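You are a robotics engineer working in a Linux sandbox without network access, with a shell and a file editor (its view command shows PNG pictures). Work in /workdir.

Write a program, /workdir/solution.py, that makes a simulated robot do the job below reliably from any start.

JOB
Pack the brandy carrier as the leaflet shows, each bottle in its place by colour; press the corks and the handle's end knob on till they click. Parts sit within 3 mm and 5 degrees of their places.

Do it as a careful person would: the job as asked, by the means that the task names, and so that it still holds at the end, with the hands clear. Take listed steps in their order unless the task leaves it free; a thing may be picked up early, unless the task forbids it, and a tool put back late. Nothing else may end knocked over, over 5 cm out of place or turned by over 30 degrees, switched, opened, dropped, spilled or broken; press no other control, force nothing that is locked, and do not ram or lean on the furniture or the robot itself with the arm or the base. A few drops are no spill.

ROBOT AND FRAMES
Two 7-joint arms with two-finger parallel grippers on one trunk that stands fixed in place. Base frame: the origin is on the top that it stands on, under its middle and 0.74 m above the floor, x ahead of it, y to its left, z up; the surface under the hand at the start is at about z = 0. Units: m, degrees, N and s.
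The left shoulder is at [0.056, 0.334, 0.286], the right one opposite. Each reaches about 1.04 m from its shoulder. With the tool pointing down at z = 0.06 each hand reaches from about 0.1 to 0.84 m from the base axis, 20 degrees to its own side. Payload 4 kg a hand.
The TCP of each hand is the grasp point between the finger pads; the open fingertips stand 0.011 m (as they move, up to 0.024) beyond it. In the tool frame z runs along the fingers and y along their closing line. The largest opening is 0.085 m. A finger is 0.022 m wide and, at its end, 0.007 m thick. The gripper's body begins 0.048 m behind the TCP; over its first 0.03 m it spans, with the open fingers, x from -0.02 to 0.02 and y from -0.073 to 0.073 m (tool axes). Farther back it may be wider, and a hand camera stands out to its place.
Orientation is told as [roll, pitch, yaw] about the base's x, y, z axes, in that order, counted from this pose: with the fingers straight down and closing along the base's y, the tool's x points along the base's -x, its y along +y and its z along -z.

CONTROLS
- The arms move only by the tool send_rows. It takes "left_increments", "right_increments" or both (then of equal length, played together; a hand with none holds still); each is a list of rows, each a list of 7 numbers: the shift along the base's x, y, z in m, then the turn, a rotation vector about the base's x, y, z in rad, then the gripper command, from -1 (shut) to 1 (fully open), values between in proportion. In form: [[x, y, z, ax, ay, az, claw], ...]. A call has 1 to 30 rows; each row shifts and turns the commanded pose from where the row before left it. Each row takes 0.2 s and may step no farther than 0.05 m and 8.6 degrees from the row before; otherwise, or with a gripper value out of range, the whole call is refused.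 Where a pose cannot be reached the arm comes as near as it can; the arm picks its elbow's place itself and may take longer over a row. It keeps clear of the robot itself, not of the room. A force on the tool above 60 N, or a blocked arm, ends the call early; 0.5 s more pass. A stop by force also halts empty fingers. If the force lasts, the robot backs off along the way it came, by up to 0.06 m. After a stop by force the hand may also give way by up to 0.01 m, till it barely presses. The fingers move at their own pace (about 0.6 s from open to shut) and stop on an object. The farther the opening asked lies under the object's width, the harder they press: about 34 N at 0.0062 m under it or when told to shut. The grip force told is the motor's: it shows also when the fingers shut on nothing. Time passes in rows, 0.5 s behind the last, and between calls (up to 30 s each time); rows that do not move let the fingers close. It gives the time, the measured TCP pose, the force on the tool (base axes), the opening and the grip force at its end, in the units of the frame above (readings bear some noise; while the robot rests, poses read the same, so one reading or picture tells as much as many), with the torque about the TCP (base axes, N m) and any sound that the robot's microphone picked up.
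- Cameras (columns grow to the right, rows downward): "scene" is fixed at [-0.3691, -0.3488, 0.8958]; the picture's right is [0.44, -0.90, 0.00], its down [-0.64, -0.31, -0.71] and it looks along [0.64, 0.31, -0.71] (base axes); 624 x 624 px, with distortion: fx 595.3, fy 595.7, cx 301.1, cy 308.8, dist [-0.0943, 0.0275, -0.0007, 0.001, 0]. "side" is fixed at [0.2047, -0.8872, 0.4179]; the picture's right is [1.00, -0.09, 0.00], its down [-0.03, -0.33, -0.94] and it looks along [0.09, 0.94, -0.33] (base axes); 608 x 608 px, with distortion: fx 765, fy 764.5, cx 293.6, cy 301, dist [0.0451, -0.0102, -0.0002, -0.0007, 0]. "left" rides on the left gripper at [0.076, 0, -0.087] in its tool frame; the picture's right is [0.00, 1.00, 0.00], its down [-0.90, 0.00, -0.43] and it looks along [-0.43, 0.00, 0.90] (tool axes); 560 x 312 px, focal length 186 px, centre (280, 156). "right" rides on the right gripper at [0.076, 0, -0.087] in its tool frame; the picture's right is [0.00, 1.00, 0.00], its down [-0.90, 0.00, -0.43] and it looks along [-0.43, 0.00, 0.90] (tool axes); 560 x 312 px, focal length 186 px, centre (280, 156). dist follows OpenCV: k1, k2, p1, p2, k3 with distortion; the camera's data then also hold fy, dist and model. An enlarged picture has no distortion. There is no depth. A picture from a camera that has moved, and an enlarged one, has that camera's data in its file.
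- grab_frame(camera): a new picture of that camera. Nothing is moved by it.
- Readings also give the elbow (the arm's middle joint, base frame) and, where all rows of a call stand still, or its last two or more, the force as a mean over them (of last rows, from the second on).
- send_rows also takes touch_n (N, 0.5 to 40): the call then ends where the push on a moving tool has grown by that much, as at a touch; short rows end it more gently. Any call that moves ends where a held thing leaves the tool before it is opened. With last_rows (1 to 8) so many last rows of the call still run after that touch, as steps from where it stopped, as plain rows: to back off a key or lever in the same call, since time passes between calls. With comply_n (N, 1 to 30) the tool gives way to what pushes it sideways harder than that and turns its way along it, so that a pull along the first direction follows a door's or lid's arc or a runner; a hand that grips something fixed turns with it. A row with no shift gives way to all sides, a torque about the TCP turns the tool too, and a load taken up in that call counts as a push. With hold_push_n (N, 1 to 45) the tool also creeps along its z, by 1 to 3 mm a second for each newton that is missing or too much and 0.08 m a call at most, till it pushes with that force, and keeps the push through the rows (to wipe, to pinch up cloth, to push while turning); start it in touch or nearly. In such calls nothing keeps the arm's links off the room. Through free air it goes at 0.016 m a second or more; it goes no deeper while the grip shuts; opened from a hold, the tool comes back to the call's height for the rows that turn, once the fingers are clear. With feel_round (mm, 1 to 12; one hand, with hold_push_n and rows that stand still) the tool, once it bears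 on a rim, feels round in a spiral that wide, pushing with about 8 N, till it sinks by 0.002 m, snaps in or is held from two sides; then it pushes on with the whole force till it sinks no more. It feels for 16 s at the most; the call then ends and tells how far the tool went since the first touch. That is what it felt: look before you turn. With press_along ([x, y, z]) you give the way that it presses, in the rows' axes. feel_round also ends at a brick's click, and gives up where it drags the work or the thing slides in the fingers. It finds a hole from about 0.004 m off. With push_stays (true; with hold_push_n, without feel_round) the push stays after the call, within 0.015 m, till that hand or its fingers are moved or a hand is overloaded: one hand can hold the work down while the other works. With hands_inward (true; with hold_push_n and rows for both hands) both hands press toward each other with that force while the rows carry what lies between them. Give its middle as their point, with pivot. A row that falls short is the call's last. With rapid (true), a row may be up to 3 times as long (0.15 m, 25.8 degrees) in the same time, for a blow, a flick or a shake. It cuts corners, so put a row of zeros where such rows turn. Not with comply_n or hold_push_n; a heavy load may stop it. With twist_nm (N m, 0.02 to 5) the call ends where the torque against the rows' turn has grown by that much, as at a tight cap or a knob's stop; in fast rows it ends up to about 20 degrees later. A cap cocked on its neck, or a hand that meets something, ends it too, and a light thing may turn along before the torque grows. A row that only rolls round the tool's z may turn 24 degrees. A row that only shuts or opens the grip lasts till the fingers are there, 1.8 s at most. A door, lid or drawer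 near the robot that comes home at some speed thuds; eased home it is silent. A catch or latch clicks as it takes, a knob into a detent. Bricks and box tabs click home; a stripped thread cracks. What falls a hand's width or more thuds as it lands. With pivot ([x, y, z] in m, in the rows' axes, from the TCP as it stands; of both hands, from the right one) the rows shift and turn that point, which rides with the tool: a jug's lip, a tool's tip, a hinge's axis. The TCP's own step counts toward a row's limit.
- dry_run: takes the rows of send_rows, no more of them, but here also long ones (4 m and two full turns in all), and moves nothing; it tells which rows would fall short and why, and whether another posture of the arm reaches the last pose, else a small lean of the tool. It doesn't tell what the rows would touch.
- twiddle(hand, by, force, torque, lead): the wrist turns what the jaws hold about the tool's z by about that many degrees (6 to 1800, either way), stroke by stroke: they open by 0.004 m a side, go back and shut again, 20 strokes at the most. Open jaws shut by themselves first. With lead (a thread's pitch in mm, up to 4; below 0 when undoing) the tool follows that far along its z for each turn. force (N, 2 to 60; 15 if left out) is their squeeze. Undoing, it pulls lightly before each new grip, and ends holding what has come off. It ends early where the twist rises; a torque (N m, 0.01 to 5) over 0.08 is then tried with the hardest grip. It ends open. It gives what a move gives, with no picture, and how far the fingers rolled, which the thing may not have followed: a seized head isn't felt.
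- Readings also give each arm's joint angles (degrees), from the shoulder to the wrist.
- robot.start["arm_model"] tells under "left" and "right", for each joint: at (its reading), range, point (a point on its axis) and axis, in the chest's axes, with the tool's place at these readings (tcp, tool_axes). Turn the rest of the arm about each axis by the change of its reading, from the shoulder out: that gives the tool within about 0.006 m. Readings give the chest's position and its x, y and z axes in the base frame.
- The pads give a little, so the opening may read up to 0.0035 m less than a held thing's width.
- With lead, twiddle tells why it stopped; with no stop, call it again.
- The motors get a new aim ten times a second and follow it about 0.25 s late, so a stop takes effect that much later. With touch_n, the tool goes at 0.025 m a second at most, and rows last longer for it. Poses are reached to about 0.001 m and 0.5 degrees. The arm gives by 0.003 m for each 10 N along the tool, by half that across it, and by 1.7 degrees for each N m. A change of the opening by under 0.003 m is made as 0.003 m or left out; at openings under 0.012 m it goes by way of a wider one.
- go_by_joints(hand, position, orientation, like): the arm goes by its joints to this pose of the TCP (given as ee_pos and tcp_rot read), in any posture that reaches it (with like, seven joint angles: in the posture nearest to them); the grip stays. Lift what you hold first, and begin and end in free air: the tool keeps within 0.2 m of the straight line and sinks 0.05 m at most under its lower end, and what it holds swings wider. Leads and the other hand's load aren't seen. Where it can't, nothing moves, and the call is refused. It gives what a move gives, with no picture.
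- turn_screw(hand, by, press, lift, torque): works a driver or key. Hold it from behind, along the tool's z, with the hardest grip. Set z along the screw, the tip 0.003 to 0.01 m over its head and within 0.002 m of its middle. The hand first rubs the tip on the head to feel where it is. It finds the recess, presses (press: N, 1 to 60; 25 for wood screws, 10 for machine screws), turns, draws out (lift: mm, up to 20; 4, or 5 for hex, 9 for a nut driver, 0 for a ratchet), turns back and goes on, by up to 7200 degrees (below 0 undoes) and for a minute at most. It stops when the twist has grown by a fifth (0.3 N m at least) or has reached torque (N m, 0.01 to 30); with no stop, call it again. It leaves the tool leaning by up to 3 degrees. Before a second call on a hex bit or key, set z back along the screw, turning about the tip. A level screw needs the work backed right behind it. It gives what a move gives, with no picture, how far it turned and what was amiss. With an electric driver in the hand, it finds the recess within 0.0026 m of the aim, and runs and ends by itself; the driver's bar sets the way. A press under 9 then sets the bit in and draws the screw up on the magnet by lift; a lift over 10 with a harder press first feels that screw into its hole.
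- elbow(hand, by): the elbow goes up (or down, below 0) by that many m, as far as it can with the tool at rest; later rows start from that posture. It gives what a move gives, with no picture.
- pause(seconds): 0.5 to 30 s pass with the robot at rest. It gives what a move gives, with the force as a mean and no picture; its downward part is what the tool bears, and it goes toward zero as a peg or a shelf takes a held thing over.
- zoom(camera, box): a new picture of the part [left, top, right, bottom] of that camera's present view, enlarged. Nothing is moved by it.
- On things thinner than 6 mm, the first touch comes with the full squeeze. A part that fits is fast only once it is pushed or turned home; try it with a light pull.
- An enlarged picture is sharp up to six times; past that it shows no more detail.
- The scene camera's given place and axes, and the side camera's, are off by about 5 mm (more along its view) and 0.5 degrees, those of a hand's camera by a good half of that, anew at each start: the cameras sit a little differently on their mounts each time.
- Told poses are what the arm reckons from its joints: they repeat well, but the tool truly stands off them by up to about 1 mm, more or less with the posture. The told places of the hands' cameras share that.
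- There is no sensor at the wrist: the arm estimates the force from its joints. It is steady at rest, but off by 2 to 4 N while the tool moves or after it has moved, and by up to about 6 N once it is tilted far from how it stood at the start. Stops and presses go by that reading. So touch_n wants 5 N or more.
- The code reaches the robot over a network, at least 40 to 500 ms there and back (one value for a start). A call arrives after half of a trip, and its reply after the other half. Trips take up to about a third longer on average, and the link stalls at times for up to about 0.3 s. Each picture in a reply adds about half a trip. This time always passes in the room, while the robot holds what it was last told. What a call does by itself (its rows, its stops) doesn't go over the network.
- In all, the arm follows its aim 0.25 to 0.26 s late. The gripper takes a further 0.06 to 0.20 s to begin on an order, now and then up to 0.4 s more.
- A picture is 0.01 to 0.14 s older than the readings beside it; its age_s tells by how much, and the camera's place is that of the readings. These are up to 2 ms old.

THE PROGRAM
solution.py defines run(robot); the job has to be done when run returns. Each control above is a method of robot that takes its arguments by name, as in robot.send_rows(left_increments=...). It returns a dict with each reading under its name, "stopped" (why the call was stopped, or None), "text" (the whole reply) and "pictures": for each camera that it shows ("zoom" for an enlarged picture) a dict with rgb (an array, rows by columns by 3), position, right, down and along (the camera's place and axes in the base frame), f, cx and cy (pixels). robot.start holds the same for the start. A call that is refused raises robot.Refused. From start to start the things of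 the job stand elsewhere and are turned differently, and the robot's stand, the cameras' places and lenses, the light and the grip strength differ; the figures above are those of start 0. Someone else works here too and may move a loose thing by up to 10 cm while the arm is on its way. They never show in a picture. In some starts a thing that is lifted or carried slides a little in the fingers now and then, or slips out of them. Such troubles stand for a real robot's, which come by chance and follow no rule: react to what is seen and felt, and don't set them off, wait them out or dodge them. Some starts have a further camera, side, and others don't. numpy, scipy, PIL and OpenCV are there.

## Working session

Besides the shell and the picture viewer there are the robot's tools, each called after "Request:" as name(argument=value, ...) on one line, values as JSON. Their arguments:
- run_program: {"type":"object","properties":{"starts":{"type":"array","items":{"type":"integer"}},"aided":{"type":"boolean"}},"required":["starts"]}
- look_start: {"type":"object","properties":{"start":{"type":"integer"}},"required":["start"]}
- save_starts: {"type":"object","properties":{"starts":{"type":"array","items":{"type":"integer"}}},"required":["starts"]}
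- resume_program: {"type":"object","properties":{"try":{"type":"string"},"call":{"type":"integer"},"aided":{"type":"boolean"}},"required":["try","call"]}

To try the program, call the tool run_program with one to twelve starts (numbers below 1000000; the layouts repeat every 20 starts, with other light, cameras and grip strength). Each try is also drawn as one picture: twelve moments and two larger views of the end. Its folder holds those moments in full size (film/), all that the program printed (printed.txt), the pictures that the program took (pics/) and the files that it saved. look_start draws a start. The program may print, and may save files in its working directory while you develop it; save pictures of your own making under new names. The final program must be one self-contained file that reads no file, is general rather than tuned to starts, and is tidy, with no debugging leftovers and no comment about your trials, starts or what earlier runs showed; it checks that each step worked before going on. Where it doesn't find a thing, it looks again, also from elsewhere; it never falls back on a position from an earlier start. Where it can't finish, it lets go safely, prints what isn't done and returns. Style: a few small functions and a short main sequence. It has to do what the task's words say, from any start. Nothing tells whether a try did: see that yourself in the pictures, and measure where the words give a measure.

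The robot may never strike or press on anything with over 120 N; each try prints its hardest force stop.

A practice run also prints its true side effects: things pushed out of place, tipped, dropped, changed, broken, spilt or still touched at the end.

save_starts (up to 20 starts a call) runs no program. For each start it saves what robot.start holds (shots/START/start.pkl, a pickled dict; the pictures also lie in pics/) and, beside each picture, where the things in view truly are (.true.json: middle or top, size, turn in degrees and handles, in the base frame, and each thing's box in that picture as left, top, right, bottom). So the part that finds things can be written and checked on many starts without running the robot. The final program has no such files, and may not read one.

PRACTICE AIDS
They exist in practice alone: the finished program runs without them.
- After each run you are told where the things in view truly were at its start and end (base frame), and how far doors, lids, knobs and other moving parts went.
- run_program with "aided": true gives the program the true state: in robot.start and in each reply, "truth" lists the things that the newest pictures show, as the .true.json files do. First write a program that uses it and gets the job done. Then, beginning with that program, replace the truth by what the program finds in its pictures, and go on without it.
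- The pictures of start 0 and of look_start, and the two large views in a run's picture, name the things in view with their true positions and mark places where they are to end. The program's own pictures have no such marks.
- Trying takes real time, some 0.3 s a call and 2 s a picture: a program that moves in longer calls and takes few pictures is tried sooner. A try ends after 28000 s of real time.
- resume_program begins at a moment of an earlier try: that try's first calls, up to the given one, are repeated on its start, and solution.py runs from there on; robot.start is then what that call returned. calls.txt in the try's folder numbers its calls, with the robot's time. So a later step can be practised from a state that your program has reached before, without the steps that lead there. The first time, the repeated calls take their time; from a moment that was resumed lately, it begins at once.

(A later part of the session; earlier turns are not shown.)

```bash
cd /workdir; cat src/p1*.py src/p2*.py src/p3*.py
```

```text
"""Packs the brandy carrier: divider cards, bottles, corks, handle rod and end knob.

Lengths are in mm and angles in degrees; a pose is a 4 x 4 matrix. Things are found by their
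colours in views from above, and placed exactly by fitting their outlines to enlarged pictures.
"""
import copy
import functools
import itertools
from collections import namedtuple

import cv2
import numpy as np
from scipy.optimize import least_squares
from scipy.spatial.transform import Rotation


class Trouble(Exception):
    """A step did not go as planned."""


# ---------------------------------------------------------------- poses


def shift(x=0.0, y=0.0, z=0.0):
    pose = np.eye(4)
    pose[:3, 3] = x, y, z
    return pose


def turn(x=0.0, y=0.0, z=0.0):
    """The pose turned by this rotation vector."""
    pose = np.eye(4)
    pose[:3, :3] = cv2.Rodrigues(np.radians([x, y, z]).astype(float))[0]
    return pose


def nudge(six):
    """The pose for a shift and a rotation vector."""
    return shift(*six[:3]) @ turn(*six[3:])


def difference(start, end):
    """The shift and the rotation vector, in base axes, that lead from one pose to the other."""
    rotation = Rotation.from_matrix(end[:3, :3] @ start[:3, :3].T)
    return np.r_[end[:3, 3] - start[:3, 3], rotation.as_rotvec(degrees=True)]


def apply(pose, points):
    return np.asarray(points) @ pose[:3, :3].T + pose[:3, 3]


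def inverse(pose):
    return np.linalg.inv(pose)


def length(vectors):
    return np.linalg.norm(vectors, axis=-1)


def unit(vectors):
    return vectors / (length(vectors)[..., None] + 1e-9)


def cross(a, b):
    return np.array([a[1] * b[2] - a[2] * b[1], a[2] * b[0] - a[0] * b[2], a[0] * b[1] - a[1] * b[0]])


def bearing(vector):
    return np.degrees(np.arctan2(vector[1], vector[0]))


def wrap(angle):
    return (angle + 180) % 360 - 180


def pointing(heading, tilt=0.0):
    """The tool pointing down, its camera toward heading; with tilt the fingers lead that way."""
    return turn(z=heading) @ turn(x=180) @ turn(y=tilt)


# ---------------------------------------------------------------- shapes


def span(x, y, z):
    """A box, as its lowest and highest corner, from its ranges; a single r stands for -r..r."""
    return np.array([(-r, r) if np.isscalar(r) else sorted(r) for r in (x, y, z)], float).T


def grid(*axes):
    return np.array(list(itertools.product(*axes)), float)


def ring(radius, z, count=32):
    angles = np.linspace(0, 2 * np.pi, count + 1)
    return np.c_[radius * np.cos(angles), radius * np.sin(angles), np.full(count + 1, z)]


def rectangle(x, y, z):
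    (x0, y0, _), (x1, y1, _) = span(x, y, 0)
    return np.array([[x0, y0, z], [x1, y0, z], [x1, y1, z], [x0, y1, z], [x0, y0, z]])


def frame(x, y, z):
    """The edges of a box."""
    low, high = (rectangle(x, y, level) for level in z)
    return [low, high, *np.stack([low[:4], high[:4]], axis=1)]


class Shape:
    """A solid of boxes and of a profile [(radius, z), ...] turned about z.
    Its edges (polylines) and its colours ({colour: points}) show a camera where it is."""

    def __init__(self, boxes=(), profile=(), edges=(), colours=None):
        self.boxes, self.edges, self.colours = list(boxes), list(edges), colours
        self.cones = [(low, high) for low, high in zip(profile, profile[1:]) if high[1] > low[1]]
        corners = np.concatenate(self.boxes + [span(r, r, (z, z)) for r, z in profile])
        self.bounds = np.array([corners.min(axis=0), corners.max(axis=0)])
        self.middle, self.corners = self.bounds.mean(axis=0), grid(*self.bounds.T)
        self.size = length(self.bounds[1] - self.bounds[0])

    def distance(self, points):
        """Roughly how far the points lie outside the solid (inside: below 0)."""
        gaps = [np.maximum(low - points, points - high) for low, high in self.boxes]
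        radius, z = length(points[:, :2]), points[:, 2]
        for (r0, z0), (r1, z1) in self.cones:
            gaps.append(np.c_[radius - np.interp(z, (z0, z1), (r0, r1)), np.maximum(z0 - z, z - z1)])
        return np.min([length(np.maximum(gap, 0)) + np.minimum(gap.max(axis=1), 0) for gap in gaps], axis=0)

    def skin(self, spacing):
        """Points all over the surface."""
        points = []
        for low, high in self.boxes:
            block = grid(*(np.linspace(a, b, int((b - a) / spacing) + 2) for a, b in zip(low, high)))
            points.append(block[((block == low) | (block == high)).any(axis=1)])
        for low, high in self.cones:
            for radius, z in np.linspace(low, high, int((high[1] - low[1]) / spacing) + 2):
                points.append(ring(radius, z, int(2 * np.pi * radius / spacing) + 4))
        return np.concatenate(points)

    def outline(self, eye):
        """Points on the edges and on the contours seen from eye, and the lines' directions there."""
        lines = list(self.edges)
        for (r0, z0), (r1, z1) in self.cones:
            cosine = (r0 + (r1 - r0) * (eye[2] - z0) / (z1 - z0)) / length(eye[:2])
            for side in (-1, 1) if abs(cosine) < 1 else ():
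                spin = turn(z=bearing(eye) + side * np.degrees(np.arccos(cosine)))
                lines.append(apply(spin, [[r0, 0, z0], [r1, 0, z1]]))
        spacing = np.clip(self.size / 60, 0.8, 3)
        pieces = [np.linspace(a, b, int(length(b - a) / spacing) + 2)
                  for line in lines for a, b in zip(line, line[1:])]
        starts, ends = np.concatenate([p[:-1] for p in pieces]), np.concatenate([p[1:] for p in pieces])
        return (starts + ends) / 2, unit(ends - starts)


class Thing:
    """A shape that stands somewhere."""

    def __init__(self, shape, pose):
        self.shape, self.pose = shape, pose

    def middle(self):
        return apply(self.pose, self.shape.middle)

    def distance(self, points, most):
        """How far the points lie from the thing, told up to `most`."""
        corners = apply(self.pose, self.shape.corners)
        gaps = np.full(points.shape[:-1], float(most))
        near = np.flatnonzero(gaps.size and cv2.inRange(points.reshape(1, -1, 3), corners.min(axis=0) - most, corners.max(axis=0) + most))
        if len(near):
            gaps.flat[near] = np.minimum(self.shape.distance(apply(inverse(self.pose), points.reshape(-1, 3)[near])), most)
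        return gaps


# ---------------------------------------------------------------- the parts, the room and the hand

FLOOR, RIM, POST_TOP, HOLE = 8, 58, 169, 152    # heights in the carrier; its plum logo faces -y
SIDES = (-1, 1)

CARRIER = Shape(
    boxes=[span(74, 49.4, (0, FLOOR)), span(66, 1.5, (0, RIM))]
    + [span(74, (43.5 * s, 49.4 * s), (0, RIM)) for s in SIDES]
    + [span((66 * s, 74 * s), 49.4, (0, RIM)) for s in SIDES]
    + [span((66 * s, 74 * s), 14, (0, POST_TOP)) for s in SIDES],
    edges=frame(74, 49.4, (0, RIM)) + [rectangle(66, 43.5, RIM), rectangle(66, 1.5, RIM)]
    + [edge for s in SIDES for edge in frame((66 * s, 74 * s), 14, (RIM, POST_TOP))[1:]]
    + [apply(shift(z=HOLE) @ turn(y=90), ring(6.7, x, 20)) for x in (-74, -66, 66, 74)],
    colours={"wood": np.r_[grid((-66, -22, 22, 66), (-43, 0, 43), (8, 52)), grid((-70, 70), (0,), (90, 125, 160))]})
HALF_CARD = np.array([(0, 1.5, 25), (1.8, 1.5, 25), (1.8, 1.5, 5), (5, 1.5, 0), (42, 1.5, 0), (43, 1.5, 4),
                      (43, 1.5, 50), (0, 1.5, 50)])
CARD = Shape(boxes=[span(43, 1.5, (0, 50))],
             edges=[*(HALF_CARD * (s, t, 1) for s in SIDES for t in SIDES),
                    *(grid((43 * s,), np.linspace(-1.2, 1.2, 16), (50,)) for s in SIDES)],
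             colours={"card": grid((-39, -24, -8, 8, 24, 39), (0,), (4, 25, 46)),
                      "not card": np.r_[grid((-50, 50), (0,), (4, 25, 46)), grid((-39, -13, 13, 39), (0,), (-7, 57))]})
BOTTLE = Shape(profile=[(20, 0), (20.2, 22), (20.2, 70), (20, 77), (18.5, 82), (10.7, 96.5), (10.6, 118)],
               edges=[ring(20.2, 22), ring(20.2, 70), ring(18.5, 82), ring(10.7, 112), ring(10.6, 118)],
               colours={"label": np.r_[ring(16, 30, 8), ring(16, 60, 8), ring(12, 85, 8), [[0, 0, 100]]]})
CORK = Shape(profile=[(4.5, 0), (6.8, 4), (7, 14.5), (11.85, 14.5), (11.85, 25)],
             edges=[ring(4.5, 0, 16), ring(11.85, 14.5), ring(11.85, 25)],
             colours={"brown": np.r_[ring(9, 16, 5), ring(8, 23, 4)], "cork": np.r_[ring(8, 18, 6), ring(0, 7, 2)]})
KNOB = Shape(profile=[(10.85, 0), (10.85, 19), (8, 22)], edges=[ring(10.85, 0), ring(6.9, 0), ring(10.85, 19), ring(8, 22)],
             colours={"brown": np.r_[ring(6, 5, 6), ring(6, 16, 6)]})
ROD = Shape(profile=[(8, 0), (11, 3), (11, 20), (6, 20), (6, 179), (4.4, 181)],
            edges=[ring(8, 0), ring(11, 3), ring(11, 20), ring(6, 179, 72), ring(4.4, 181, 16)],
            colours={"brown": ring(5, 10, 4), "wood": grid((0,), (0,), range(30, 180, 12))})

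# The fixed rail that offers rod and knob, the stand of the cards and the plate beside them.
RACK_TOP = 18
RACK = Shape(
    boxes=[span(x, y, (-30, top)) for x, y, top in (
        (19, (-85, 185), 8), (19, (-58, -48), 24), (19, (60, 70), 24), (19, (155, 173), 17),
        *(((-133, -30), between, RACK_TOP) for between in ((55, 75), (75, 125), (125, 145))),
        ((-257, -171), (42, 178), RACK_TOP))],
    colours={"dark": np.r_[grid((-14, 14), range(-70, 180, 30), (8,)), grid((-120, -45), (100,), (18,)),
                           grid((-250, -214, -178), (48, 85, 135, 172), (18,))],
             "wood": np.r_[grid((0,), range(-60, 90, 20), (26,)), grid((-110, -81, -52), (75, 125), (45,))]})
LEAFLET_LEAN = turn(y=30)
LEAFLET = Shape(boxes=[span((-6, 10), 215, (-5, 302)), span((0, 110), 180, (0, 200))],
                colours={"wood": np.r_[grid((0,), (-175, -150, -120, -92), (16, 44, 72)),
                                       grid((0,), (140, 2, -134), (112, 202)), [[0, 2, 30]]]})

SHOULDER = np.array([60, 330, 286])
ROOM = [Thing(Shape(boxes=[span(2000, 2000, (-100, 0))]), shift()),
        Thing(Shape(boxes=[span((-145, 75), 34, (70, 120))], profile=[(52, 0), (52, 100), (24, 100), (24, 900)]), shift()),
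        *(Thing(Shape(profile=[(50, 0), (50, 200), (75, 200), (75, 340)]), shift(60, 330 * s)) for s in SIDES)]

# The hand camera's nominal place in the tool frame, and edges of the open hand in its view.
CAMERA = shift(76.2, 0.1, -86.7) @ turn(y=-25.48) @ turn(z=90)
HAND_EDGES = np.array([
    [[-10.8, 42.5, -24.5], [-10.7, 42.5, 3.5]], [[-5, 42.5, 11.2], [5, 42.5, 11.2]],
    [[10.5, 45, 8.5], [10.5, 49.3, 8.5]], [[11, 44.5, -26], [11, 48.3, -26]],
    [[11.15, 49, -22], [11.15, 49, -2]], [[7.1, 55.85, -21], [7.15, 55.8, -11]],
    [[-20.5, 46.95, -25.95], [-19.7, 37.45, -37.15]], [[9.6, 8.2, -47.65], [9.6, 14.4, -47.65]],
    [[10, 6.65, -48.2], [10, 0.85, -49.8]], [[10.5, 15.3, -49.25], [10.5, 15.35, -51.5]]])
OPEN_HAND = Shape(boxes=[span(1, 1, 1)], edges=[*HAND_EDGES, *HAND_EDGES * [1, -1, 1]])
WRIST = Shape(boxes=[span(20, 38, (-80, -48)), span((66, 100), 16, (-118, -84)), span((30, 80), 8, (-135, -105)),
                     span((0, 82), 47, (-185, -140)), span((-62, -30), 25, (-138, -88))],
              profile=[(48, -340), (48, -140), (42, -135), (40, -75)])


def fingertip(opening):
    """How far the fingertips stand beyond the TCP."""
    return min(np.sqrt(57.2 ** 2 - (opening / 2 - 4.9) ** 2) - 32, 24.5)


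def fingers(opening):
    """The two fingers with their links, in the tool frame."""
    half, tip = opening / 2, fingertip(opening)
    knuckle = [np.interp(opening, (0, 42.5, 85), values) for values in ((55.2, 60.8, 62.1), (-63.5, -73.8, -87.3))]
    sections = [(x, half + y0, half + y1, tip + z0, tip + z1) for x, y0, y1, z0, z1 in
                ((11, 0, 7, -38, 0), (7.5, 0, 13.5, -38, -17), (20, 1, 14, -60, -39), (14, 7, 26, -58, -42))]
    sections += [(14, y - 5.5, y + 5.5, z - 5.5, z + 5.5) for y, z in np.linspace((half + 25.7, tip - 51), knuckle, 7)]
    sections += [(14, 14, knuckle[0] - 6, -90, knuckle[1])]
    return Shape(boxes=[span(x, (s * y0, s * y1), (z0, z1)) for x, y0, y1, z0, z1 in sections for s in SIDES])


@functools.lru_cache
def hand_points(opening):
    """Points all over the hand, with the room that each wants round it."""
    near, far = fingers(opening).skin(6), WRIST.skin(16)
    points = np.r_[near, far]
    return points, np.interp(-points[:, 2], (40, 50, 110, 200), (0, 2, 2, 8))


# ---------------------------------------------------------------- how each kind of part is handled

HALF_TURNS = [shift(), turn(z=180)]
ANY_TURN = [turn(z=angle) for angle in range(0, 360, 15)]
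ALONG_Y = turn(z=90) @ turn(y=90)       # as rod and knob lie on the rail

Hold = namedtuple("Hold", "drawback width pose")


def hold(drawback, width, place, tilt=0, depth=0, aside=0):
    """A way to hold a part: the tool leans by tilt, and its fingertips reach `depth` past this place on the part."""
    return Hold(drawback, width, place @ pointing(0, tilt) @ shift(aside, 0, depth - fingertip(width)))


def tilted(*tilts):
    return [turn(y=tilt) for tilt in tilts]


def settled(shape, pose, within=5):
    """The pose, let down on the table if it is within this distance of it."""
    lowest = apply(pose, shape.skin(6))[:, 2].min()
    return shift(z=-lowest) @ pose if lowest < within else pose


def resting(shape, rest, spacing=20):
    """The poses, one for each heading, in which the shape stands over the origin when it is turned by `rest`."""
    pose = settled(shape, rest @ shift(*-shape.middle))
    alike = shape.cones and abs(rest[2, 2]) > 0.999
    return [turn(z=heading) @ pose for heading in np.arange(0, 360, 360 if alike else spacing)]


def lying_anyhow(shape):
    """Poses over the origin that sample all the ways in which the shape may lean."""
    spacing = min(1300 // shape.size, 22.5)
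    return [pose for tilt in np.arange(0, 181, spacing) for spin in np.arange(0, 1 if shape.cones else 180, spacing)
            for pose in resting(shape, turn(y=tilt) @ turn(z=spin), spacing / max(np.sin(np.radians(tilt)), 0.1))]


# holds:  how the fingers may take it, and slack: how much wider they like to come for it;
# spins:  turns that leave it the same, and rests: those in which it rests on the table;
# above:  its pose, counted from its seat, from where it comes down;
# legs:   the runs of such poses that lead it home, each of them aimed anew;
# beyond: how far past its seat it is pushed to feel it, and short: how far before its seat it may stop;
# clicks: whether it is then pressed on; hands: those that may put it in.
Kind = namedtuple("Kind", "shape holds slack spins rests above legs beyond short clicks hands",
                  defaults=((), 6, 4, False, ("left", "right")))

CORNER_FIRST = [shift(x, 0, z) @ turn(y=tilt)
                for x, z, tilt in ((-2, 58, 3), (-2, 50, 3), (2, 49.5, 3), (2.5, 44, 3), (2, 38, 0), (2, 0, 0))]
KINDS = {
    "carrier": Kind(CARRIER, [hold(0, 8, shift(70 * s, 0, 142) @ turn(z=90 * t)) for s in SIDES for t in SIDES],
                    24, [shift()], (), shift(z=30)),
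    "card": Kind(CARD, [*(hold(abs(tilt - 15) / 15, 3, shift(x, 0, 40), tilt, 8)
                          for x, tilt in ((-20, 15), (-19, 20), (-18, 25), (20, -15), (18, -25))),
                        *(hold(4, 3, shift(-19 * s, 0, z), tilt * s, 4) for z, tilt in ((45, 45), (5, 135)) for s in SIDES),
                        *(hold(4, 50, shift(-22 * s, 0, 25) @ turn(x=90 * t), tilt * s, depth)
                          for tilt, depth in ((0, 4), (45, -5.5)) for s in SIDES for t in SIDES)],
                 24, HALF_TURNS, [turn(x=90), *tilted(0, 90)], shift(z=176), [CORNER_FIRST]),
    "bottle": Kind(BOTTLE, [*(hold(((tilt - 5) / 25) ** 2, 21.2, shift(z=108), tilt, 10 - abs(tilt) / 8)
                              for tilt in range(-40, 41, 10)),
                            *(hold(3, 40.4, shift(z=58), tilt * s, 10) for tilt in (45, 90) for s in SIDES)],
                   24, ANY_TURN, tilted(0, 90), shift(z=176), [[shift(z=58), shift()]]),
    "cork": Kind(CORK, [*(hold(((tilt - 8) / 25) ** 2, 24, shift(z=20), tilt, 7 - abs(tilt) / 11)
                          for tilt in (-45, *range(-40, 41, 10), 45)),
                        *(hold(2, 24, shift(z=20), tilt * s, 5) for tilt in (65, 90) for s in SIDES),
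                        *(hold(2, 24, shift(z=20), 135 * s, 0.5, -6 * s) for s in SIDES)],
                 24, ANY_TURN, tilted(0, 64.3, 90, 180), shift(z=71), [[shift(z=20), shift()]], short=7, clicks=True),
    "rod": Kind(ROD, [*(hold(abs(tilt + 120) / 20 + (7 - depth) / 2, 22, shift(z=8.5 - depth / 2), tilt, depth)
                        for depth in (7, 4) for tilt in (-120, -115, -110)),
                      *(hold(4, 12, shift(z=z), 90 * s, 4) for z in (50, 85, 120) for s in SIDES)],
                24, HALF_TURNS, tilted(91.8), shift(43, 0, -171),
                [[shift(z=-z) for z in leg] for leg in ((171, 153), (153, 120, 90, 60, 31), (31, 13), (13, 0))],
                beyond=0, hands=("right",)),
    "knob": Kind(KNOB, [hold(abs(tilt - 90) / 15, 22, shift(z=13.5), tilt * s, max(4.5 - abs(tilt - 90) / 8, 2))
                        for tilt in (90, 82, 75, 45, 135) for s in SIDES],
                 12, ANY_TURN, tilted(90, 0, 180), shift(43, 0, 22), [[shift(z=22), shift()]],
                 beyond=2, clicks=True, hands=("left",))}


class Part(Thing):
    """A part of the job, with its seat on the part that takes it. Its pose is None while it is not known."""

    def __init__(self, name, base=None, seat=None):
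        self.name, self.kind, self.base, self.seat = name, KINDS[name.split()[-1]], base, seat
        super().__init__(self.kind.shape, None)
        self.colours = {name.split()[0] if colour == "label" else colour: points
                        for colour, points in self.shape.colours.items()}
        self.rests = [pose for rest in self.kind.rests for pose in resting(self.shape, rest)]
        self.packed = self.clicked = False
        self.home = None        # where it was last taken from
        self.handler = None     # the arm that put it in, and that tool's pose counted from its seat

    def goal(self):
        return self.base.pose @ self.seat

    def way_in(self):
        """The direction in which it goes home."""
        return self.goal()[:3, 2] * -np.sign(self.kind.legs[0][0][2, 3])

    def done(self):
        return self.packed and self.clicked >= self.kind.clicks


def leaflet_steps(carrier):
    """The parts in the leaflet's order: cards, back row, front row, corks, rod, knob."""
    cells = zip(("red", "black", "blue", "purple", "yellow", "green"), grid((22.5, -22.5), (-45, 0, 45)))
    bottles = [Part(f"{colour} bottle", carrier, shift(x, y, FLOOR)) for colour, (y, x) in cells]
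    return [*(Part(f"{side} card", carrier, shift(22.5 * s, 0, FLOOR) @ turn(z=90))
              for side, s in zip(("left", "right"), SIDES)),
            *bottles,
            *(Part(f"{bottle.name}'s cork", bottle, shift(z=105.5)) for bottle in bottles),
            Part("handle rod", carrier, shift(94.5, 0, HOLE) @ turn(y=-90)),
            Part("end knob", carrier, shift(-74, 0, HOLE) @ turn(y=-90))]


# ---------------------------------------------------------------- fitting outlines to pictures


class View:
    """A picture with the pose of its camera and the hand that may hide part of it."""

    def __init__(self, picture, pose, hand=()):
        self.rgb, self.pose, self.hand = picture["rgb"], pose, list(hand)
        self.focal, self.centre = picture["f"], np.array([picture["cx"], picture["cy"]]) - 0.5
        self.size = np.array(self.rgb.shape[1::-1])
        self.lab = cv2.cvtColor(self.rgb.astype(np.float32) / 255, cv2.COLOR_RGB2Lab)

    def pixels(self, points):
        local = apply(inverse(self.pose), points)
        return self.centre + self.focal * local[..., :2] / np.maximum(local[..., 2:], 1)

    def shows(self, points, things):
        """Which points lie in the picture, with none of the things in front of them."""
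        pixels = self.pixels(points)
        shown = ((pixels > 2) & (pixels < self.size - 3)).all(axis=1)
        toward = self.pose[:3, 3] - points
        steps = np.minimum(np.arange(1.5, length(toward).max(), 2), np.maximum(length(toward)[:, None] - 45, 1.5))
        rays = points[:, None] + unit(toward)[:, None] * steps[..., None]
        for thing in things:
            shown[shown] = (thing.distance(rays[shown], 0) > -0.2).all(axis=1)
        return shown


def sample(image, pixels):
    return cv2.remap(image, pixels.astype(np.float32), None, cv2.INTER_LINEAR)


class Trace:
    """The visible outline of a thing in one view, and the picture's edges near it."""

    def __init__(self, view, thing, others):
        points, directions = thing.shape.outline(apply(inverse(thing.pose), view.pose[:3, 3]))
        shown = view.shows(apply(thing.pose, points), [thing, *others, *view.hand])
        self.view, self.points, self.directions = view, points[shown], directions[shown]
        depth = length(apply(thing.pose, self.points) - view.pose[:3, 3])
        self.scale = np.median(depth) / view.focal if shown.any() else 1    # mm a pixel

    def project(self, pose):
        return self.view.pixels(apply(pose, self.points))

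    def normals(self, pose):
        along = self.view.pixels(apply(pose, self.points + 0.1 * self.directions)) - self.project(pose)
        return unit(along[:, ::-1] * [1, -1])

    def match(self, pose_for, amounts, changes, blur):
        """How well the outline lies on edges after each of these small changes of the amounts."""
        pixels, normals = self.project(pose_for(amounts)), self.normals(pose_for(amounts)).astype(np.float32)
        slopes = np.array([self.project(pose_for(amounts + step)) - pixels for step in 0.1 * np.eye(6)]) / 0.1
        sigma = max(blur / self.scale, 1)
        image = cv2.GaussianBlur(self.view.lab, (0, 0), sigma)
        down, right = (2.5 * sigma * part for part in np.gradient(image, axis=(0, 1)))
        tensor = np.dstack([(right * right).sum(2), 2 * (right * down).sum(2), (down * down).sum(2)])
        found = sample(tensor, pixels + np.tensordot(changes, slopes, 1))
        across = np.einsum("kni,ni->kn", found, normals[:, [0, 0, 1]] * normals[:, [0, 1, 1]])
        contrast = np.sqrt(np.maximum(across, 0))
        return (contrast / (contrast + 20)).sum(axis=1)

    def latch(self, pose, window):
        """Notes the sharpest edge within `window` of each point."""
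        pixels, self.across = self.project(pose), self.normals(pose)
        reach = int(window / self.scale) + 2
        steps = np.arange(-reach - 1, reach + 2)
        strips = sample(cv2.GaussianBlur(self.view.lab, (0, 0), 0.9),
                        pixels[:, None] + self.across[:, None] * steps[:, None])
        contrast = length(strips[:, 2:] - strips[:, :-2])
        before, peak, after = contrast[:, :-2], contrast[:, 1:-1], contrast[:, 2:]
        rating = peak * ((peak >= before) & (peak > after)) * (1 - 0.6 * (steps[2:-2] / reach) ** 2)
        best = np.arange(len(pixels)), rating.argmax(axis=1)
        fraction = (before - after)[best] / np.minimum(2 * (before + after - 2 * peak)[best], -1e-6)
        self.edges = pixels + self.across * (steps[2:-2][best[1]] + np.clip(fraction, -0.5, 0.5))[:, None]
        self.found = rating[best] > 2.5

    def misses(self, pose):
        """How far the points are from their edges, in mm."""
        return (((self.project(pose) - self.edges) * self.across).sum(axis=1) * self.scale)[self.found]


def fit(thing, views, play, pivot=None, others=(), tolerance=0.2):
    """The pose that lays the thing's outline on the views' edges, and the share of it that then does.
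    It may have shifted along and turned about the pivot's axes (or its own) by the six amounts of play."""
    pivot = thing.pose if pivot is None else pivot
    local = inverse(pivot) @ thing.pose

    def pose_for(amounts):
        return pivot @ nudge(amounts * play) @ local

    def trace(amounts):
        traces = [Trace(view, Thing(thing.shape, pose_for(amounts)), others) for view in views]
        return [trace for trace in traces if len(trace.points) > 8]

    random, amounts = np.random.default_rng(0), np.zeros(6)
    traces = trace(amounts)
    for share in (1, 0.4, 0.15) if traces else ():
        tries = share * random.uniform(-1, 1, (2500, 6)) * random.uniform(0.4, 1, (2500, 1)) * np.sign(play)
        score = sum(trace.match(pose_for, amounts, tries, share * max(play[:3]) / 5) for trace in traces)
        amounts = amounts + tries[np.argmax(score * (1 - 0.02 * length(amounts + tries) ** 2))]
    traces = trace(amounts)
    if not traces:
        return thing.pose, 0
    count = sum(len(trace.points) for trace in traces)

    def residuals(values):
        misses = np.concatenate([trace.misses(pose_for(values)) for trace in traces]) / tolerance
        return np.r_[misses / (1 + misses ** 2) ** 0.35 * np.sqrt(80 / count), 2 * values]

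    for window in (1.2, 0.8, 0.5):
        for trace in traces:
            trace.latch(pose_for(amounts), window)
        amounts = least_squares(residuals, amounts, max_nfev=8).x
    hits = sum((np.abs(t.misses(pose_for(amounts))) < 0.2 + 0.5 * t.scale).sum() for t in traces)
    return pose_for(amounts), hits / count
```

```bash
cd /workdir; cat src/p4*.py src/p5*.py
```

```text
# ---------------------------------------------------------------- finding things by colour

TABLE = span((-80, 780), (-540, 740), 0)    # where things are sought,
CELL, BORDER = 4, 65                        # on a raster of such cells, with so many more all round
LEVELS = 0, FLOOR, RACK_TOP, RIM                   # heights of all that a part may fall on


def colour_masks(rgb):
    """Which pixels have which colour, with the table taken as white."""
    rgb = rgb.astype(np.float32)
    bright, spread = rgb.max(axis=2), np.ptp(rgb, axis=2)
    pale = (spread < 0.2 * bright) & (bright >= np.median(bright))
    white = np.median(rgb[pale], axis=0) if pale.any() else np.float32(190)
    hue, saturation, value = cv2.split(cv2.cvtColor(rgb / white, cv2.COLOR_RGB2HSV))

    def hues(low, high, least_saturation=0.33, least_value=0.1):
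        return ((hue - low) % 360 < high - low) & (saturation > least_saturation) & (value > least_value)

    grey = (saturation < 0.35) | (np.abs(hue - 225) < 40)
    return {"red": hues(-20, 12), "brown": hues(14, 29.5), "wood": hues(28.5, 42), "yellow": hues(43, 60, 0.55, 0.4),
            "green": hues(90, 150), "blue": hues(200, 230, 0.55, 0.35), "purple": hues(250, 300),
            "dark": grey & (value < 0.58), "black": value < 0.25, "cork": hues(14, 40),
            "card": hues(24, 38), "not card": ~hues(24, 38)}


class Survey:
    """Views of the table from several sides, in which things are sought by colour outside what is known."""

    def __init__(self, views, known, area=TABLE):
        self.views, self.masks, self.layers = views, [colour_masks(view.rgb) for view in views], {}
        self.corner, self.cells = area[0, :2], (np.ptp(area, axis=0)[:2] // CELL).astype(int)
        self.open = [np.ones(view.rgb.shape[:2], np.float32) for view in views]
        for view, pixels in zip(views, self.open):
            for thing in view.hand + known:
                self.paint_out(thing, view, pixels)

    @staticmethod
    def paint_out(thing, view, pixels):
        shape = thing.shape
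        for piece in [Shape(boxes=[box]) for box in shape.boxes] + [Shape(profile=cone) for cone in shape.cones]:
            points = apply(thing.pose, piece.skin(15))
            points = points[apply(inverse(view.pose), points)[:, 2] > 20]
            if len(points):
                hull = cv2.convexHull(view.pixels(points).round().astype(np.int32))
                cv2.fillConvexPoly(pixels, hull, 0)
                cv2.polylines(pixels, [hull], True, 0, 2)

    def layer(self, colour, z):
        """For each cell at this height, about the share of the views that see the colour there."""
        (x, y), sums = self.corner - CELL * BORDER, 0
        plane = np.array([[CELL, 0, x], [0, CELL, y], [0, 0, z], [0, 0, 1]])
        for view, masks, pixels in zip(self.views, self.masks, self.open):
            lens = np.array([[view.focal, 0, view.centre[0]], [0, view.focal, view.centre[1]], [0, 0, 1]])
            sums += cv2.warpPerspective(np.dstack([masks[colour] * pixels, pixels]), lens @ inverse(view.pose)[:3] @ plane,
                                        self.cells + 2 * BORDER, flags=cv2.INTER_LINEAR | cv2.WARP_INVERSE_MAP)
        return sums[..., 0] / (sums[..., 1] + 1)

    def rank(self, colours, poses):
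        """Each of the poses shifted over the area to where the coloured points fit best, and how well; the best first."""
        finds = []
        for pose in poses:
            total = []
            for colour, points in colours.items():
                for x, y, z in np.round(apply(pose, points) / CELL).astype(int).tolist():
                    if (colour, z) not in self.layers:
                        self.layers[colour, z] = self.layer(colour, z * CELL)
                    total.append(self.layers[colour, z][BORDER + y:, BORDER + x:][:self.cells[1], :self.cells[0]])
            _, score, _, cell = cv2.minMaxLoc(cv2.GaussianBlur(sum(total) / len(total), (0, 0), 0.7))
            finds.append((shift(*self.corner + CELL * np.array(cell)) @ pose, score))
        return sorted(finds, key=lambda found: -found[1])

    def find(self, name, shape, poses, least):
        pose, score = self.rank(shape.colours, poses)[0]
        if score < least:
            raise Trouble(f"the {name} is not to be seen")
        return pose


# ---------------------------------------------------------------- the arms

UPPER_ARM, FOREARM, HAND = 420.8, 314.3, 309.7


def off_shoulder(tool):
    """The tool's pose, moved aside as far as the nearer shoulder needs at that height."""
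    away = tool[:2, 3] - SHOULDER[:2] * (1, np.sign(tool[1, 3]))
    return shift(*unit(away) * max(np.interp(tool[2, 3], (130, 230), (70, 145)) - length(away), 0)) @ tool


def raised(tool, *heights):
    return [off_shoulder(shift(z=height) @ tool) for height in heights]


class Arm:
    """One arm with its gripper and its hand camera."""

    def __init__(self, robot, side):
        self.robot, self.side, self.sign = robot, side, 1 if side == "left" else -1
        self.shoulder = SHOULDER * [1, self.sign, 1]
        self.rest = shift(260, 490 * self.sign, 380) @ pointing(40 * self.sign, 10)
        self.camera = CAMERA            # where the camera truly sits on the tool
        self.bias = np.zeros(3)         # the camera's reckoning of the TCP less the arm's
        self.lift = 0                   # what its reckoning of heights lacks
        self.claw, self.heard = 1, ""
        self.part = self.hold = None    # the part in the fingers and how it was taken
        self.grasp = None               # its pose in the tool frame
        self.mishaps = []               # poses at which something went wrong
        self.note(robot.start)

    def note(self, reply):
        self.reply, self.opening = reply, 1000 * self.read("grip_width", reply)
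        self.pose = shift(*1000 * self.read("ee_pos", reply) + self.bias)
        self.pose[:3, :3] = Rotation.from_euler("xyz", self.read("tcp_rot", reply), degrees=True).as_matrix()
        self.pose = self.pose @ turn(y=180)
        self.load()

    def read(self, name, reply=None):
        return np.array((reply or self.reply)[f"{self.side}_{name}"])

    def hand(self):
        return [Thing(fingers(self.opening), self.pose), Thing(WRIST, self.pose)]

    def load(self):
        """The part in the fingers, placed where the hand now is."""
        if self.part is None:
            return []
        self.part.pose = self.pose @ self.grasp
        return [self.part]

    def posture(self, pose):
        """The elbow's place and the wrist's three angles, with the elbow straight above; None out of reach."""
        wrist = apply(pose, [0, 0, -HAND])
        ray = wrist - self.shoulder
        reach = length(ray)
        past_mast = abs(cross(self.shoulder, wrist)[2]) / length(ray[:2]) if self.sign * wrist[1] < 0 else np.inf
        if not 270 < reach < 715 or past_mast < 80:
            return None
        rise = np.arcsin(ray[2] / reach) + np.arccos((UPPER_ARM ** 2 + reach ** 2 - FOREARM ** 2) / (2 * UPPER_ARM * reach))
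        facing = turn(z=bearing(ray))
        elbow = self.shoulder + apply(facing, [UPPER_ARM * np.cos(rise), 0, UPPER_ARM * np.sin(rise)])
        forearm, side, x, z = unit(wrist - elbow), facing[:3, 1], pose[:3, 0], pose[:3, 2]
        hinge = unit(cross(forearm, z))
        angles = np.degrees([np.arctan2(cross(side, hinge) @ forearm, side @ hinge), np.arccos(forearm @ z),
                             np.arctan2(x @ hinge, x @ cross(z, hinge))])
        return (elbow, angles) if abs(angles[0]) < 90 and 15 < angles[1] < 111 and abs(angles[2]) < 160 else None

    def strain(self, pose):
        """How awkward the pose is for the arm; infinite out of reach, or unless the fingers close about level and from above."""
        posture = self.posture(pose) if abs(pose[2, 1]) < 0.3 and pose[2, 2] < -0.66 else None
        if posture is None:
            return np.inf
        reach = length(apply(pose, [0, 0, -HAND]) - self.shoulder)
        across = min(self.sign * pose[1, 3], 0)
        return (np.sum(((posture[1] - [0, 65, 0]) / [65, 48, 130]) ** 4) + ((reach - 492) / 195) ** 8
                + (across / 200) ** 2 + (pose[2, 1] / 0.07) ** 2
                + sum(4 * np.exp(-length(difference(pose, bad) / np.repeat([100, 25], 3)) ** 2) for bad in self.mishaps))

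    def polar(self, pose):
        """The wrist's bearing and range from the shoulder, the TCP's height, and the tool's heading and tilt."""
        ray = apply(pose, [0, 0, -HAND]) - self.shoulder
        heading, tilt = bearing(pose[:2, 1]) + 90, bearing([-pose[2, 2], pose[2, 0]])
        return np.array([bearing(ray), length(ray[:2]), pose[2, 3], wrap(heading - bearing(ray)), tilt])

    def arc(self, start, end, height, detour=None):
        """Level poses at this height that swing round the shoulder from above start to above end;
        with a detour, at that range."""
        corners = np.linspace(self.polar(start), self.polar(end), 4)
        if detour:
            corners[1:3, 0], corners[1:3, 1] = corners[::3, 0], detour
        steps = [np.linspace(a, b, int(np.max(np.abs(b - a) / [3, 25, np.inf, 7, 6])) + 2)[1:]
                 for a, b in zip(corners, corners[1:])]
        poses = [shift(*self.shoulder) @ turn(z=angle) @ shift(reach) @ pointing(heading, tilt) @ shift(z=HAND)
                 for angle, reach, _, heading, tilt in np.concatenate([corners[:1], *steps])]
        return [off_shoulder(shift(z=height - pose[2, 3]) @ pose) for pose in poses]

    def follow(self, poses, step=35, against=None, **options):
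        """Moves through the poses in straight rows of `step` at most, and the arm `against` the opposite way.
        Tells why it stopped early, if it did."""
        changes = []
        for start, end in zip([self.pose, *poses], poses):
            change = difference(start, end)
            count = int(max(length(change[:3]) / step, length(change[3:]) / 8)) + 1
            changes += [np.r_[change[:3] / 1000, np.radians(change[3:])] / count] * count
        movers = [(self, 1)] + [(against, -1)] * bool(against)
        for first in range(0, len(changes), 30):
            reply = self.robot.send_rows(**options, **{
                f"{arm.side}_increments": [[*sign * change, arm.claw] for change in changes[first:first + 30]]
                for arm, sign in movers})
            for arm, _ in movers:
                arm.note(reply)
            self.heard += reply["text"].partition("heard:")[2]
            if reply["stopped"] or "out of reach" in reply["text"]:
                return reply["stopped"] or "out of reach"
        return None

    def move(self, poses, **options):
        reason = self.follow(poses, **options)
        if reason:
            raise Trouble(f"the {self.side} hand stopped on its way: {reason}")

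    def grip(self, opening):
        self.claw = min(opening / 42.5 - 1, 1)
        self.follow([self.pose])

    def grips(self):
        """Whether the fingers stand as wide as the part that they should hold."""
        return self.part is not None and max(self.hold.width - 3.5, 1.2) < self.opening < self.hold.width + 1.5

    def raise_elbow(self):
        """Brings the elbow back up if it has wandered to the side."""
        posture = self.posture(self.pose)
        if posture is None or length(posture[0] - 1000 * self.read("elbow")) > 90:
            self.note(self.robot.elbow(hand=self.side, by=0.2))

    def unwind(self):
        """Rises and goes to the rest pose by the joints, so that the elbow stands straight above again."""
        self.follow(raised(self.pose, self.rest[2, 3] - self.pose[2, 3]))
        angles = Rotation.from_matrix((self.rest @ turn(y=180))[:3, :3]).as_euler("xyz", degrees=True)
        self.note(self.robot.go_by_joints(hand=self.side, position=list(self.rest[:3, 3] / 1000),
                                          orientation=list(angles), like=[-40, -15, 0, 110, 0, 75, 0]))

    def view(self, box=None):
        """A new picture from the hand camera, or of a part of its view, enlarged."""
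        if box is None:
            picture = self.robot.grab_frame(camera=self.side)["pictures"][self.side]
        else:
            picture = self.robot.zoom(camera=self.side, box=[int(edge) for edge in box])["pictures"]["zoom"]
        told = shift(*1000 * np.array(picture["position"]) + [0, 0, self.lift])
        told[:3, :3] = Rotation.from_matrix(np.c_[picture["right"], picture["down"], picture["along"]]).as_matrix()
        self.pose = told @ inverse(CAMERA)
        self.bias = self.pose[:3, 3] - 1000 * self.read("ee_pos")
        self.load()
        return View(picture, self.pose @ self.camera, self.hand())

    def look_at(self, thing):
        """A picture enlarged to the thing."""
        local = apply(inverse(self.pose @ self.camera) @ thing.pose, thing.shape.skin(20))
        pixels = np.clip(186.2 * local[:, :2] / np.maximum(local[:, 2:], 1), [-280, -156], [280, 156])
        low, high, full = pixels.min(axis=0) - 14, pixels.max(axis=0) + 14, np.array([280, 156])
        half = full * np.clip(np.max((high - low) / 2 / full), 1 / 6, 1)
        middle = full + np.clip((low + high) / 2, half - full, full - half)
        return self.view(np.r_[middle - half, middle + half])

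    def calibrate(self, views):
        """Finds where the camera sits on the tool, from pictures of the open fingers."""
        views = [View(dict(rgb=v.rgb, f=v.focal, cx=v.centre[0] + 0.5, cy=v.centre[1] + 0.5), shift()) for v in views]
        tool = inverse(CAMERA)
        for play in (10, 3):
            tool, share = fit(Thing(OPEN_HAND, tool), views, [play] * 3 + [1.2] * 3, tolerance=0.04)
        self.camera = inverse(tool)
        return share
```

```bash
cd /workdir; cat src/p6*.py
```

```text
# ---------------------------------------------------------------- what stands where

LOGO = grid(range(-14, 15, 4), (-49.6,), range(16, 41, 4))
YAWS = [turn(z=angle) for angle in range(0, 180, 4)]


class Scene:
    """What is known to stand where."""

    def __init__(self):
        self.rack, self.leaflet, self.carrier = Thing(RACK, None), Thing(LEAFLET, None), Part("carrier")
        self.parts = leaflet_steps(self.carrier)
        self.rod, self.knob = self.parts[-2:]

    def things(self, *but):
        things = *ROOM, self.rack, self.leaflet, self.carrier, *self.parts
        return [thing for thing in things if thing.pose is not None and thing not in but]

    def place(self, part, pose):
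        """Notes the part's pose, and with it that of all that is packed on it."""
        part.pose = pose
        for other in self.parts:
            if other.packed and other.base is part:
                self.place(other, other.goal())

    def refit(self, part, views, *plays, pivot=None, least=0.4):
        """Corrects the part's pose from these views, if they show it there. A later, wider play must fit clearly better."""
        fits = [fit(part, views, play, pivot, self.things(part, ROOM[0])) for play in plays]
        pose, share = fits[np.argmax([share - 0.1 * index for index, (_, share) in enumerate(fits)])]
        if share >= least:
            self.place(part, pose)
        return share >= least

    def gap(self, part, pose):
        """How far the part would float above all else in this pose; below 0, how deep it would be sunk in something."""
        skin = apply(pose, part.shape.skin(6))
        return min(thing.distance(skin, 12).min() for thing in self.things(part))

    def survey(self, part, views, area=TABLE):
        """The views without the known things that the part could be taken for."""
        return Survey(views, self.things(part, ROOM[0], self.carrier if part.shape is BOTTLE else self.rack), area)

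    def likely(self, part, survey, poses):
        """These poses where the part's colours fit best and something bears it, and how well they fit; the best first."""
        ranking = survey.rank(part.colours, [shift(z=level) @ pose for pose in poses for level in LEVELS])
        yield from itertools.islice(((pose, score) for pose, score in ranking if -12 < self.gap(part, pose) < 5), 40)

    def find_loose(self, part, views):
        """Roughly finds a loose part, its usual way up unless another fits clearly better."""
        survey = self.survey(part, views)
        usual = survey.rank(part.colours, resting(part.shape, part.kind.rests[0]))[0]
        other = next(self.likely(part, survey, part.rests), usual)
        pose, score = other if other[1] > (1.1 + (25 / part.shape.size) ** 2) * usual[1] else usual
        part.pose = pose if score > 0.2 else None

    def recognise(self, part, views):
        """Tells from close views how the part lies near its noted place; forgets that place if it is not there."""
        reach, others = part.shape.size / 2 + 25, self.things(part, ROOM[0])
        survey = self.survey(part, views, part.middle() + span(reach, reach, 0))

        def rate(guess, play):
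            pose, share = fit(Thing(part.shape, guess), views, play, shift(*apply(guess, part.shape.middle)), others)
            shown = np.mean([view.shows(apply(pose, part.shape.skin(6)), others + view.hand) for view in views])
            return share * min(shown / 0.6, 1) * (abs(self.gap(part, pose)) < 7), pose

        found, least = None, 0.5
        for guesses, play in ((self.likely(part, survey, part.rests), (10, 10, 1, 0, 0, 12)),
                              ([(part.pose, 1)], (8, 8, 6, 4, 4, 4)),
                              (self.likely(part, survey, lying_anyhow(part.shape)), (8, 8, 8, 12, 12, 12))):
            share, pose = max((rate(guess, play) for guess, _ in guesses), key=lambda rated: rated[0], default=(0, None))
            if share > least:
                found, least = pose, share + 0.04
            if least > 0.86:
                break
        part.pose = None if found is None else settled(part.shape, found)

    def prefer_twin(self, part):
        """Lets a fallen part change roles with one just like it that still stands, and may be in its way."""
        for twin in self.parts:
            if (twin.kind is part.kind and twin.colours.keys() == part.colours.keys() and not twin.packed
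                    and twin.pose is not None and part.pose[2, 2] < 0.99 < twin.pose[2, 2]):
                part.pose, twin.pose = twin.pose, part.pose

    def find_fixtures(self, views):
        """Finds the rack with the parts that it offers, the carrier and the leaflet in views from above."""
        rack = Survey(views, ROOM[1:]).find("rack", RACK, [shift()], 0.4)
        self.rack.pose = rack @ shift(y=-3)
        offered = shift(-81, 72, 4), shift(-81, 122, 4), shift(0, -93.5, 26) @ ALONG_Y, shift(0, 152, 23.5) @ ALONG_Y
        for part, place in zip([*self.parts[:2], self.rod, self.knob], offered):
            part.pose = rack @ place
        self.carrier.pose = Survey(views, self.things(ROOM[0], self.carrier)).find("carrier", CARRIER, YAWS, 0.35)
        leans = [turn(z=angle) @ LEAFLET_LEAN for angle in range(-60, 91, 4)]
        self.leaflet.pose = Survey(views, self.things(ROOM[0])).find("leaflet", LEAFLET, leans, 0.15)

    def take_stock(self, views, but=None):
        """Finds the carrier, the loose bottles and corks and whatever is lost in views from above."""
        if self.leaflet.pose is None:
            self.find_fixtures(views)
        for part in self.parts:
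            if part.shape in (BOTTLE, CORK) and not part.packed and part is not but:
                part.pose = None
        packed = [part for part in self.parts if part.packed]
        pose = Survey(views, self.things(ROOM[0], self.carrier, *packed)).find("carrier", CARRIER, YAWS, 0.35)
        self.place(self.carrier, pose if pose[:3, 0] @ self.carrier.pose[:3, 0] > 0 else pose @ turn(z=180))
        self.refit(self.carrier, views, (8, 8, 0, 0, 0, 8), least=0.2)
        for part in sorted(self.parts, key=lambda part: (part.shape is not BOTTLE, -part.shape.size)):
            if part.pose is None:
                self.find_loose(part, views)

    def face_logo(self, view):
        """Turns the carrier's frame so that -y is the side with the logo, if the view tells which that is."""
        masks = colour_masks(view.rgb)
        for near, far in itertools.permutations(HALF_TURNS):
            points = apply(self.carrier.pose @ near, LOGO)
            if view.shows(points, self.things() + view.hand).mean() > 0.8:
                purple, wood = (sample(masks[colour].astype(np.float32), view.pixels(points)[None]).mean()
                                for colour in ("purple", "wood"))
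                if purple > 0.2 or wood > 0.85:
                    self.carrier.pose = self.carrier.pose @ (near if purple > 0.2 else far)
                    return True
        return False


# ---------------------------------------------------------------- planning grips and ways

RELEASE_BY = 10     # how much wider than a part the fingers stand to leave it

Move = namedtuple("Move", "cost arm hold spin goal", defaults=[None] * 4)


def room(cloud, poses, things, most):
    """How much room the cloud of points has from each of the things at these poses, told up to `most`."""
    points = np.concatenate([apply(pose, cloud[0]) for pose in poses])
    margins = np.tile(cloud[1], len(poses))
    return np.array([min((thing.distance(points, most + margins.max()) - margins).min(), most) for thing in things])


def easiest(arm, choices, opening, things):
    """Of lists of poses, each left upward from its last, the one with the least strain, crowding and hindered sight;
    as its cost and its index."""
    best, cloud = (np.inf, None), hand_points(round(opening))
    for strain, index in sorted((max(map(arm.strain, poses)), index) for index, poses in enumerate(choices)):
        if strain >= best[0]:
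            break
        *_, last = poses = choices[index]
        gaps = room(cloud, poses + raised(last, 15, 35, 65, 110), things, 12)
        sight = np.linspace(apply(last, CAMERA[:3, 3]), apply(last, [12, 0, 0]), 30)
        cost = (strain + 3 * np.sum((1 - gaps / 12) ** 2) + 6 * np.sum(np.maximum(1 - gaps / 4, 0))
                + 3 * any(thing.distance(sight, 3).min() < 3 for thing in things))
        if gaps.min() > 0.5 and cost < best[0]:
            best = cost, index
    return best


def route(arm, start, end, things, part=None, hold=None):
    """Poses that lead the hand and its load up, across and down, at the lowest height that clears the things."""
    points, margins = hand_points(round(arm.opening if part is None else hold.width))
    if part is not None:
        points = np.r_[points, apply(inverse(hold.pose), part.shape.skin(10))]
    cloud = points, np.r_[margins, np.zeros(len(points) - len(margins))]
    least = max(min(start[2, 3], end[2, 3]), 210 if part is None else min(end[2, 3], 310))
    for height, detour in itertools.product(np.arange(least, 460, 20), (None, 300, 420, 540)):
        poses = arm.arc(start, end, height, detour)
        if all(map(arm.posture, poses)) and room(cloud, poses, things, 15).min() >= 14:
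            return [poses[0], *poses, poses[-1], end]
    return None


def least_costs(starts, ends):
    """From each of the starts to each of the ends, the cost of the best hold that suits both."""
    return np.array([[min((picks[key][0] + puts[key][0] for key in picks if key in puts), default=np.inf)
                      for puts in ends] for picks in starts])


class Planner:
    """Chooses the arm, the hold and the place for the next move of a part."""

    def __init__(self, scene, arms, part):
        self.arms, self.part, self.things = arms, part, scene.things(part)

    def reaches(self, places, arms, slack):
        """For each arm and hold that can have the part at these places: the cost, the part's spin, and the places."""
        kind, found = self.part.kind, {}
        for number, hold in enumerate(kind.holds):
            choices = [[off_shoulder(place @ spin @ hold.pose) for place in places] for spin in kind.spins]
            for arm in arms:
                cost, index = easiest(arm, choices, hold.width + slack, self.things)
                if index is not None:
                    found[arm, number] = cost + hold.drawback / 2, kind.spins[index], places
        return found

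    def standing(self, pose):
        return self.reaches([shift(z=height) @ pose for height in (180, 45, 0)], self.arms, self.part.kind.slack)

    def seated(self, goal):
        kind = self.part.kind
        places = [goal @ place for place in (kind.above, *itertools.chain(*kind.legs), shift())]
        return self.reaches(places, [arm for arm in self.arms if arm.side in kind.hands], RELEASE_BY)

    def link(self, picks, puts):
        """The cheapest move that joins one of the picks to one of the puts."""
        for key in sorted((key for key in picks if key in puts), key=lambda key: picks[key][0] + puts[key][0]):
            arm, hold = key[0], self.part.kind.holds[key[1]]
            (cost, turned, starts), (more, spin, ends) = picks[key], puts[key]
            pick, put = starts[-1] @ turned @ hold.pose, ends[0] @ spin @ hold.pose
            if route(arm, arm.rest, pick, self.things) and route(arm, pick, put, self.things, self.part, hold):
                return Move(cost + more, arm, hold._replace(pose=turned @ hold.pose), spin @ inverse(turned), ends[-1])
        return Move(np.inf)

    def free_places(self):
        """Poses in which the part could rest for a while, on free spots in easy reach."""
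        spots = grid(range(200, 661, 20), range(-400, 441, 20), (10,))
        gaps = np.min([thing.distance(spots, 130) for thing in self.things[1:]], axis=0)
        costs = 6 * (1 - gaps / 130) ** 2 + length((spots - (400, 0, 10)) / 250) ** 2
        for _ in range(8):
            x, y, _ = spot = spots[costs.argmin()]
            costs[length(spots - spot) < 120] = np.inf
            for rest in self.part.kind.rests:
                if rest[2, 2] == 1 or abs(rest[2, 2]) < 0.1:
                    yield from (shift(x, y, 3) @ pose for pose in resting(self.part.shape, rest, 45))

    def move_to(self, goal):
        """The move to the goal; or the first of several by way of free places, where no one hold suits both ends.
        None if the part cannot be got from where it is."""
        picks, puts = self.standing(self.part.pose), self.seated(goal)
        if not puts:
            raise Trouble(f"there is no room at the {self.part.name}'s place")
        best = self.link(picks, puts)
        if picks and best.cost >= 6 + sum(min(end[0] for end in ends.values()) for ends in (picks, puts)):
            stops = [self.standing(place) for place in self.free_places()]
            onward, between = least_costs(stops, [puts])[:, 0], least_costs(stops, stops)
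            for _ in range(2):
                onward = np.minimum(onward, (between + onward).min(axis=1) + 12)
            for index in np.argsort(least_costs([picks], stops)[0] + onward)[:6]:
                first = self.link(picks, stops[index])
                if first.cost + onward[index] < best.cost:
                    best = first._replace(cost=first.cost + onward[index])
        return best if best.cost < np.inf else None

    def way_out(self):
        """The shift that takes a low part from where no hold suits it into the open, without running into anything."""
        part, skin = self.part, apply(self.part.pose, self.part.shape.skin(8))
        rest = shift(*part.middle()[:2]) @ min(part.rests, key=lambda rest: length(difference(rest, part.pose)[3:]))

        def gaps(points, steps):
            return room((points, np.zeros(len(points))), [shift(*step) for step in steps], self.things[1:], 40)

        least = np.minimum(gaps(skin, [(0, 0, 0)]), 0) - 2
        steps = [step for reach in (40, 80, 130) for step in ring(reach, 0, 24)[1:]
                 if (gaps(skin, np.linspace(step / 12, step, 12)) > least).all()]
        if not steps or skin[:, 2].max() > 95:
            raise Trouble(f"there is no room round the {part.name}")
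        steps.sort(key=lambda step: length(step) / 8 - gaps(skin * (1, 1, 0), [step]).min())
        return next((step for step in steps if self.standing(shift(*step) @ rest)), steps[0])


def working_spot(scene, arms):
    """A free place for the carrier, its logo toward the robot, that leaves the hands most room for what follows."""
    things, skin = scene.things(scene.carrier, ROOM[0]), CARRIER.skin(15)

    def crowding(pose):
        gaps = np.array([thing.distance(apply(pose, skin), 110).min() for thing in things])
        return (2 * np.sum((1 - gaps / 110) ** 3) + 4 * np.sum(np.maximum(1 - gaps / 40, 0)) + 1000 * (gaps.min() < 12)
                + length((pose[:2, 3] - (380, 70)) / (150, 300)) ** 2)

    def effort(pose):
        trial, total = copy.deepcopy(scene), 0
        trial.carrier.pose = pose
        for part, real in zip(trial.parts, scene.parts):
            if real.pose is not None and real.shape not in (BOTTLE, CORK):
                planner = Planner(trial, arms, part)
                total += min(planner.link(planner.standing(part.pose), planner.seated(part.goal())).cost, 25)
            part.pose = part.goal()
        return total

    spots = sorted((shift(x, y) @ turn(z=-90) for x, y in grid(range(280, 541, 20), range(-140, 321, 20))), key=crowding)
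    return min(spots[:24:2], key=lambda pose: crowding(pose) + effort(pose) / 2)
```

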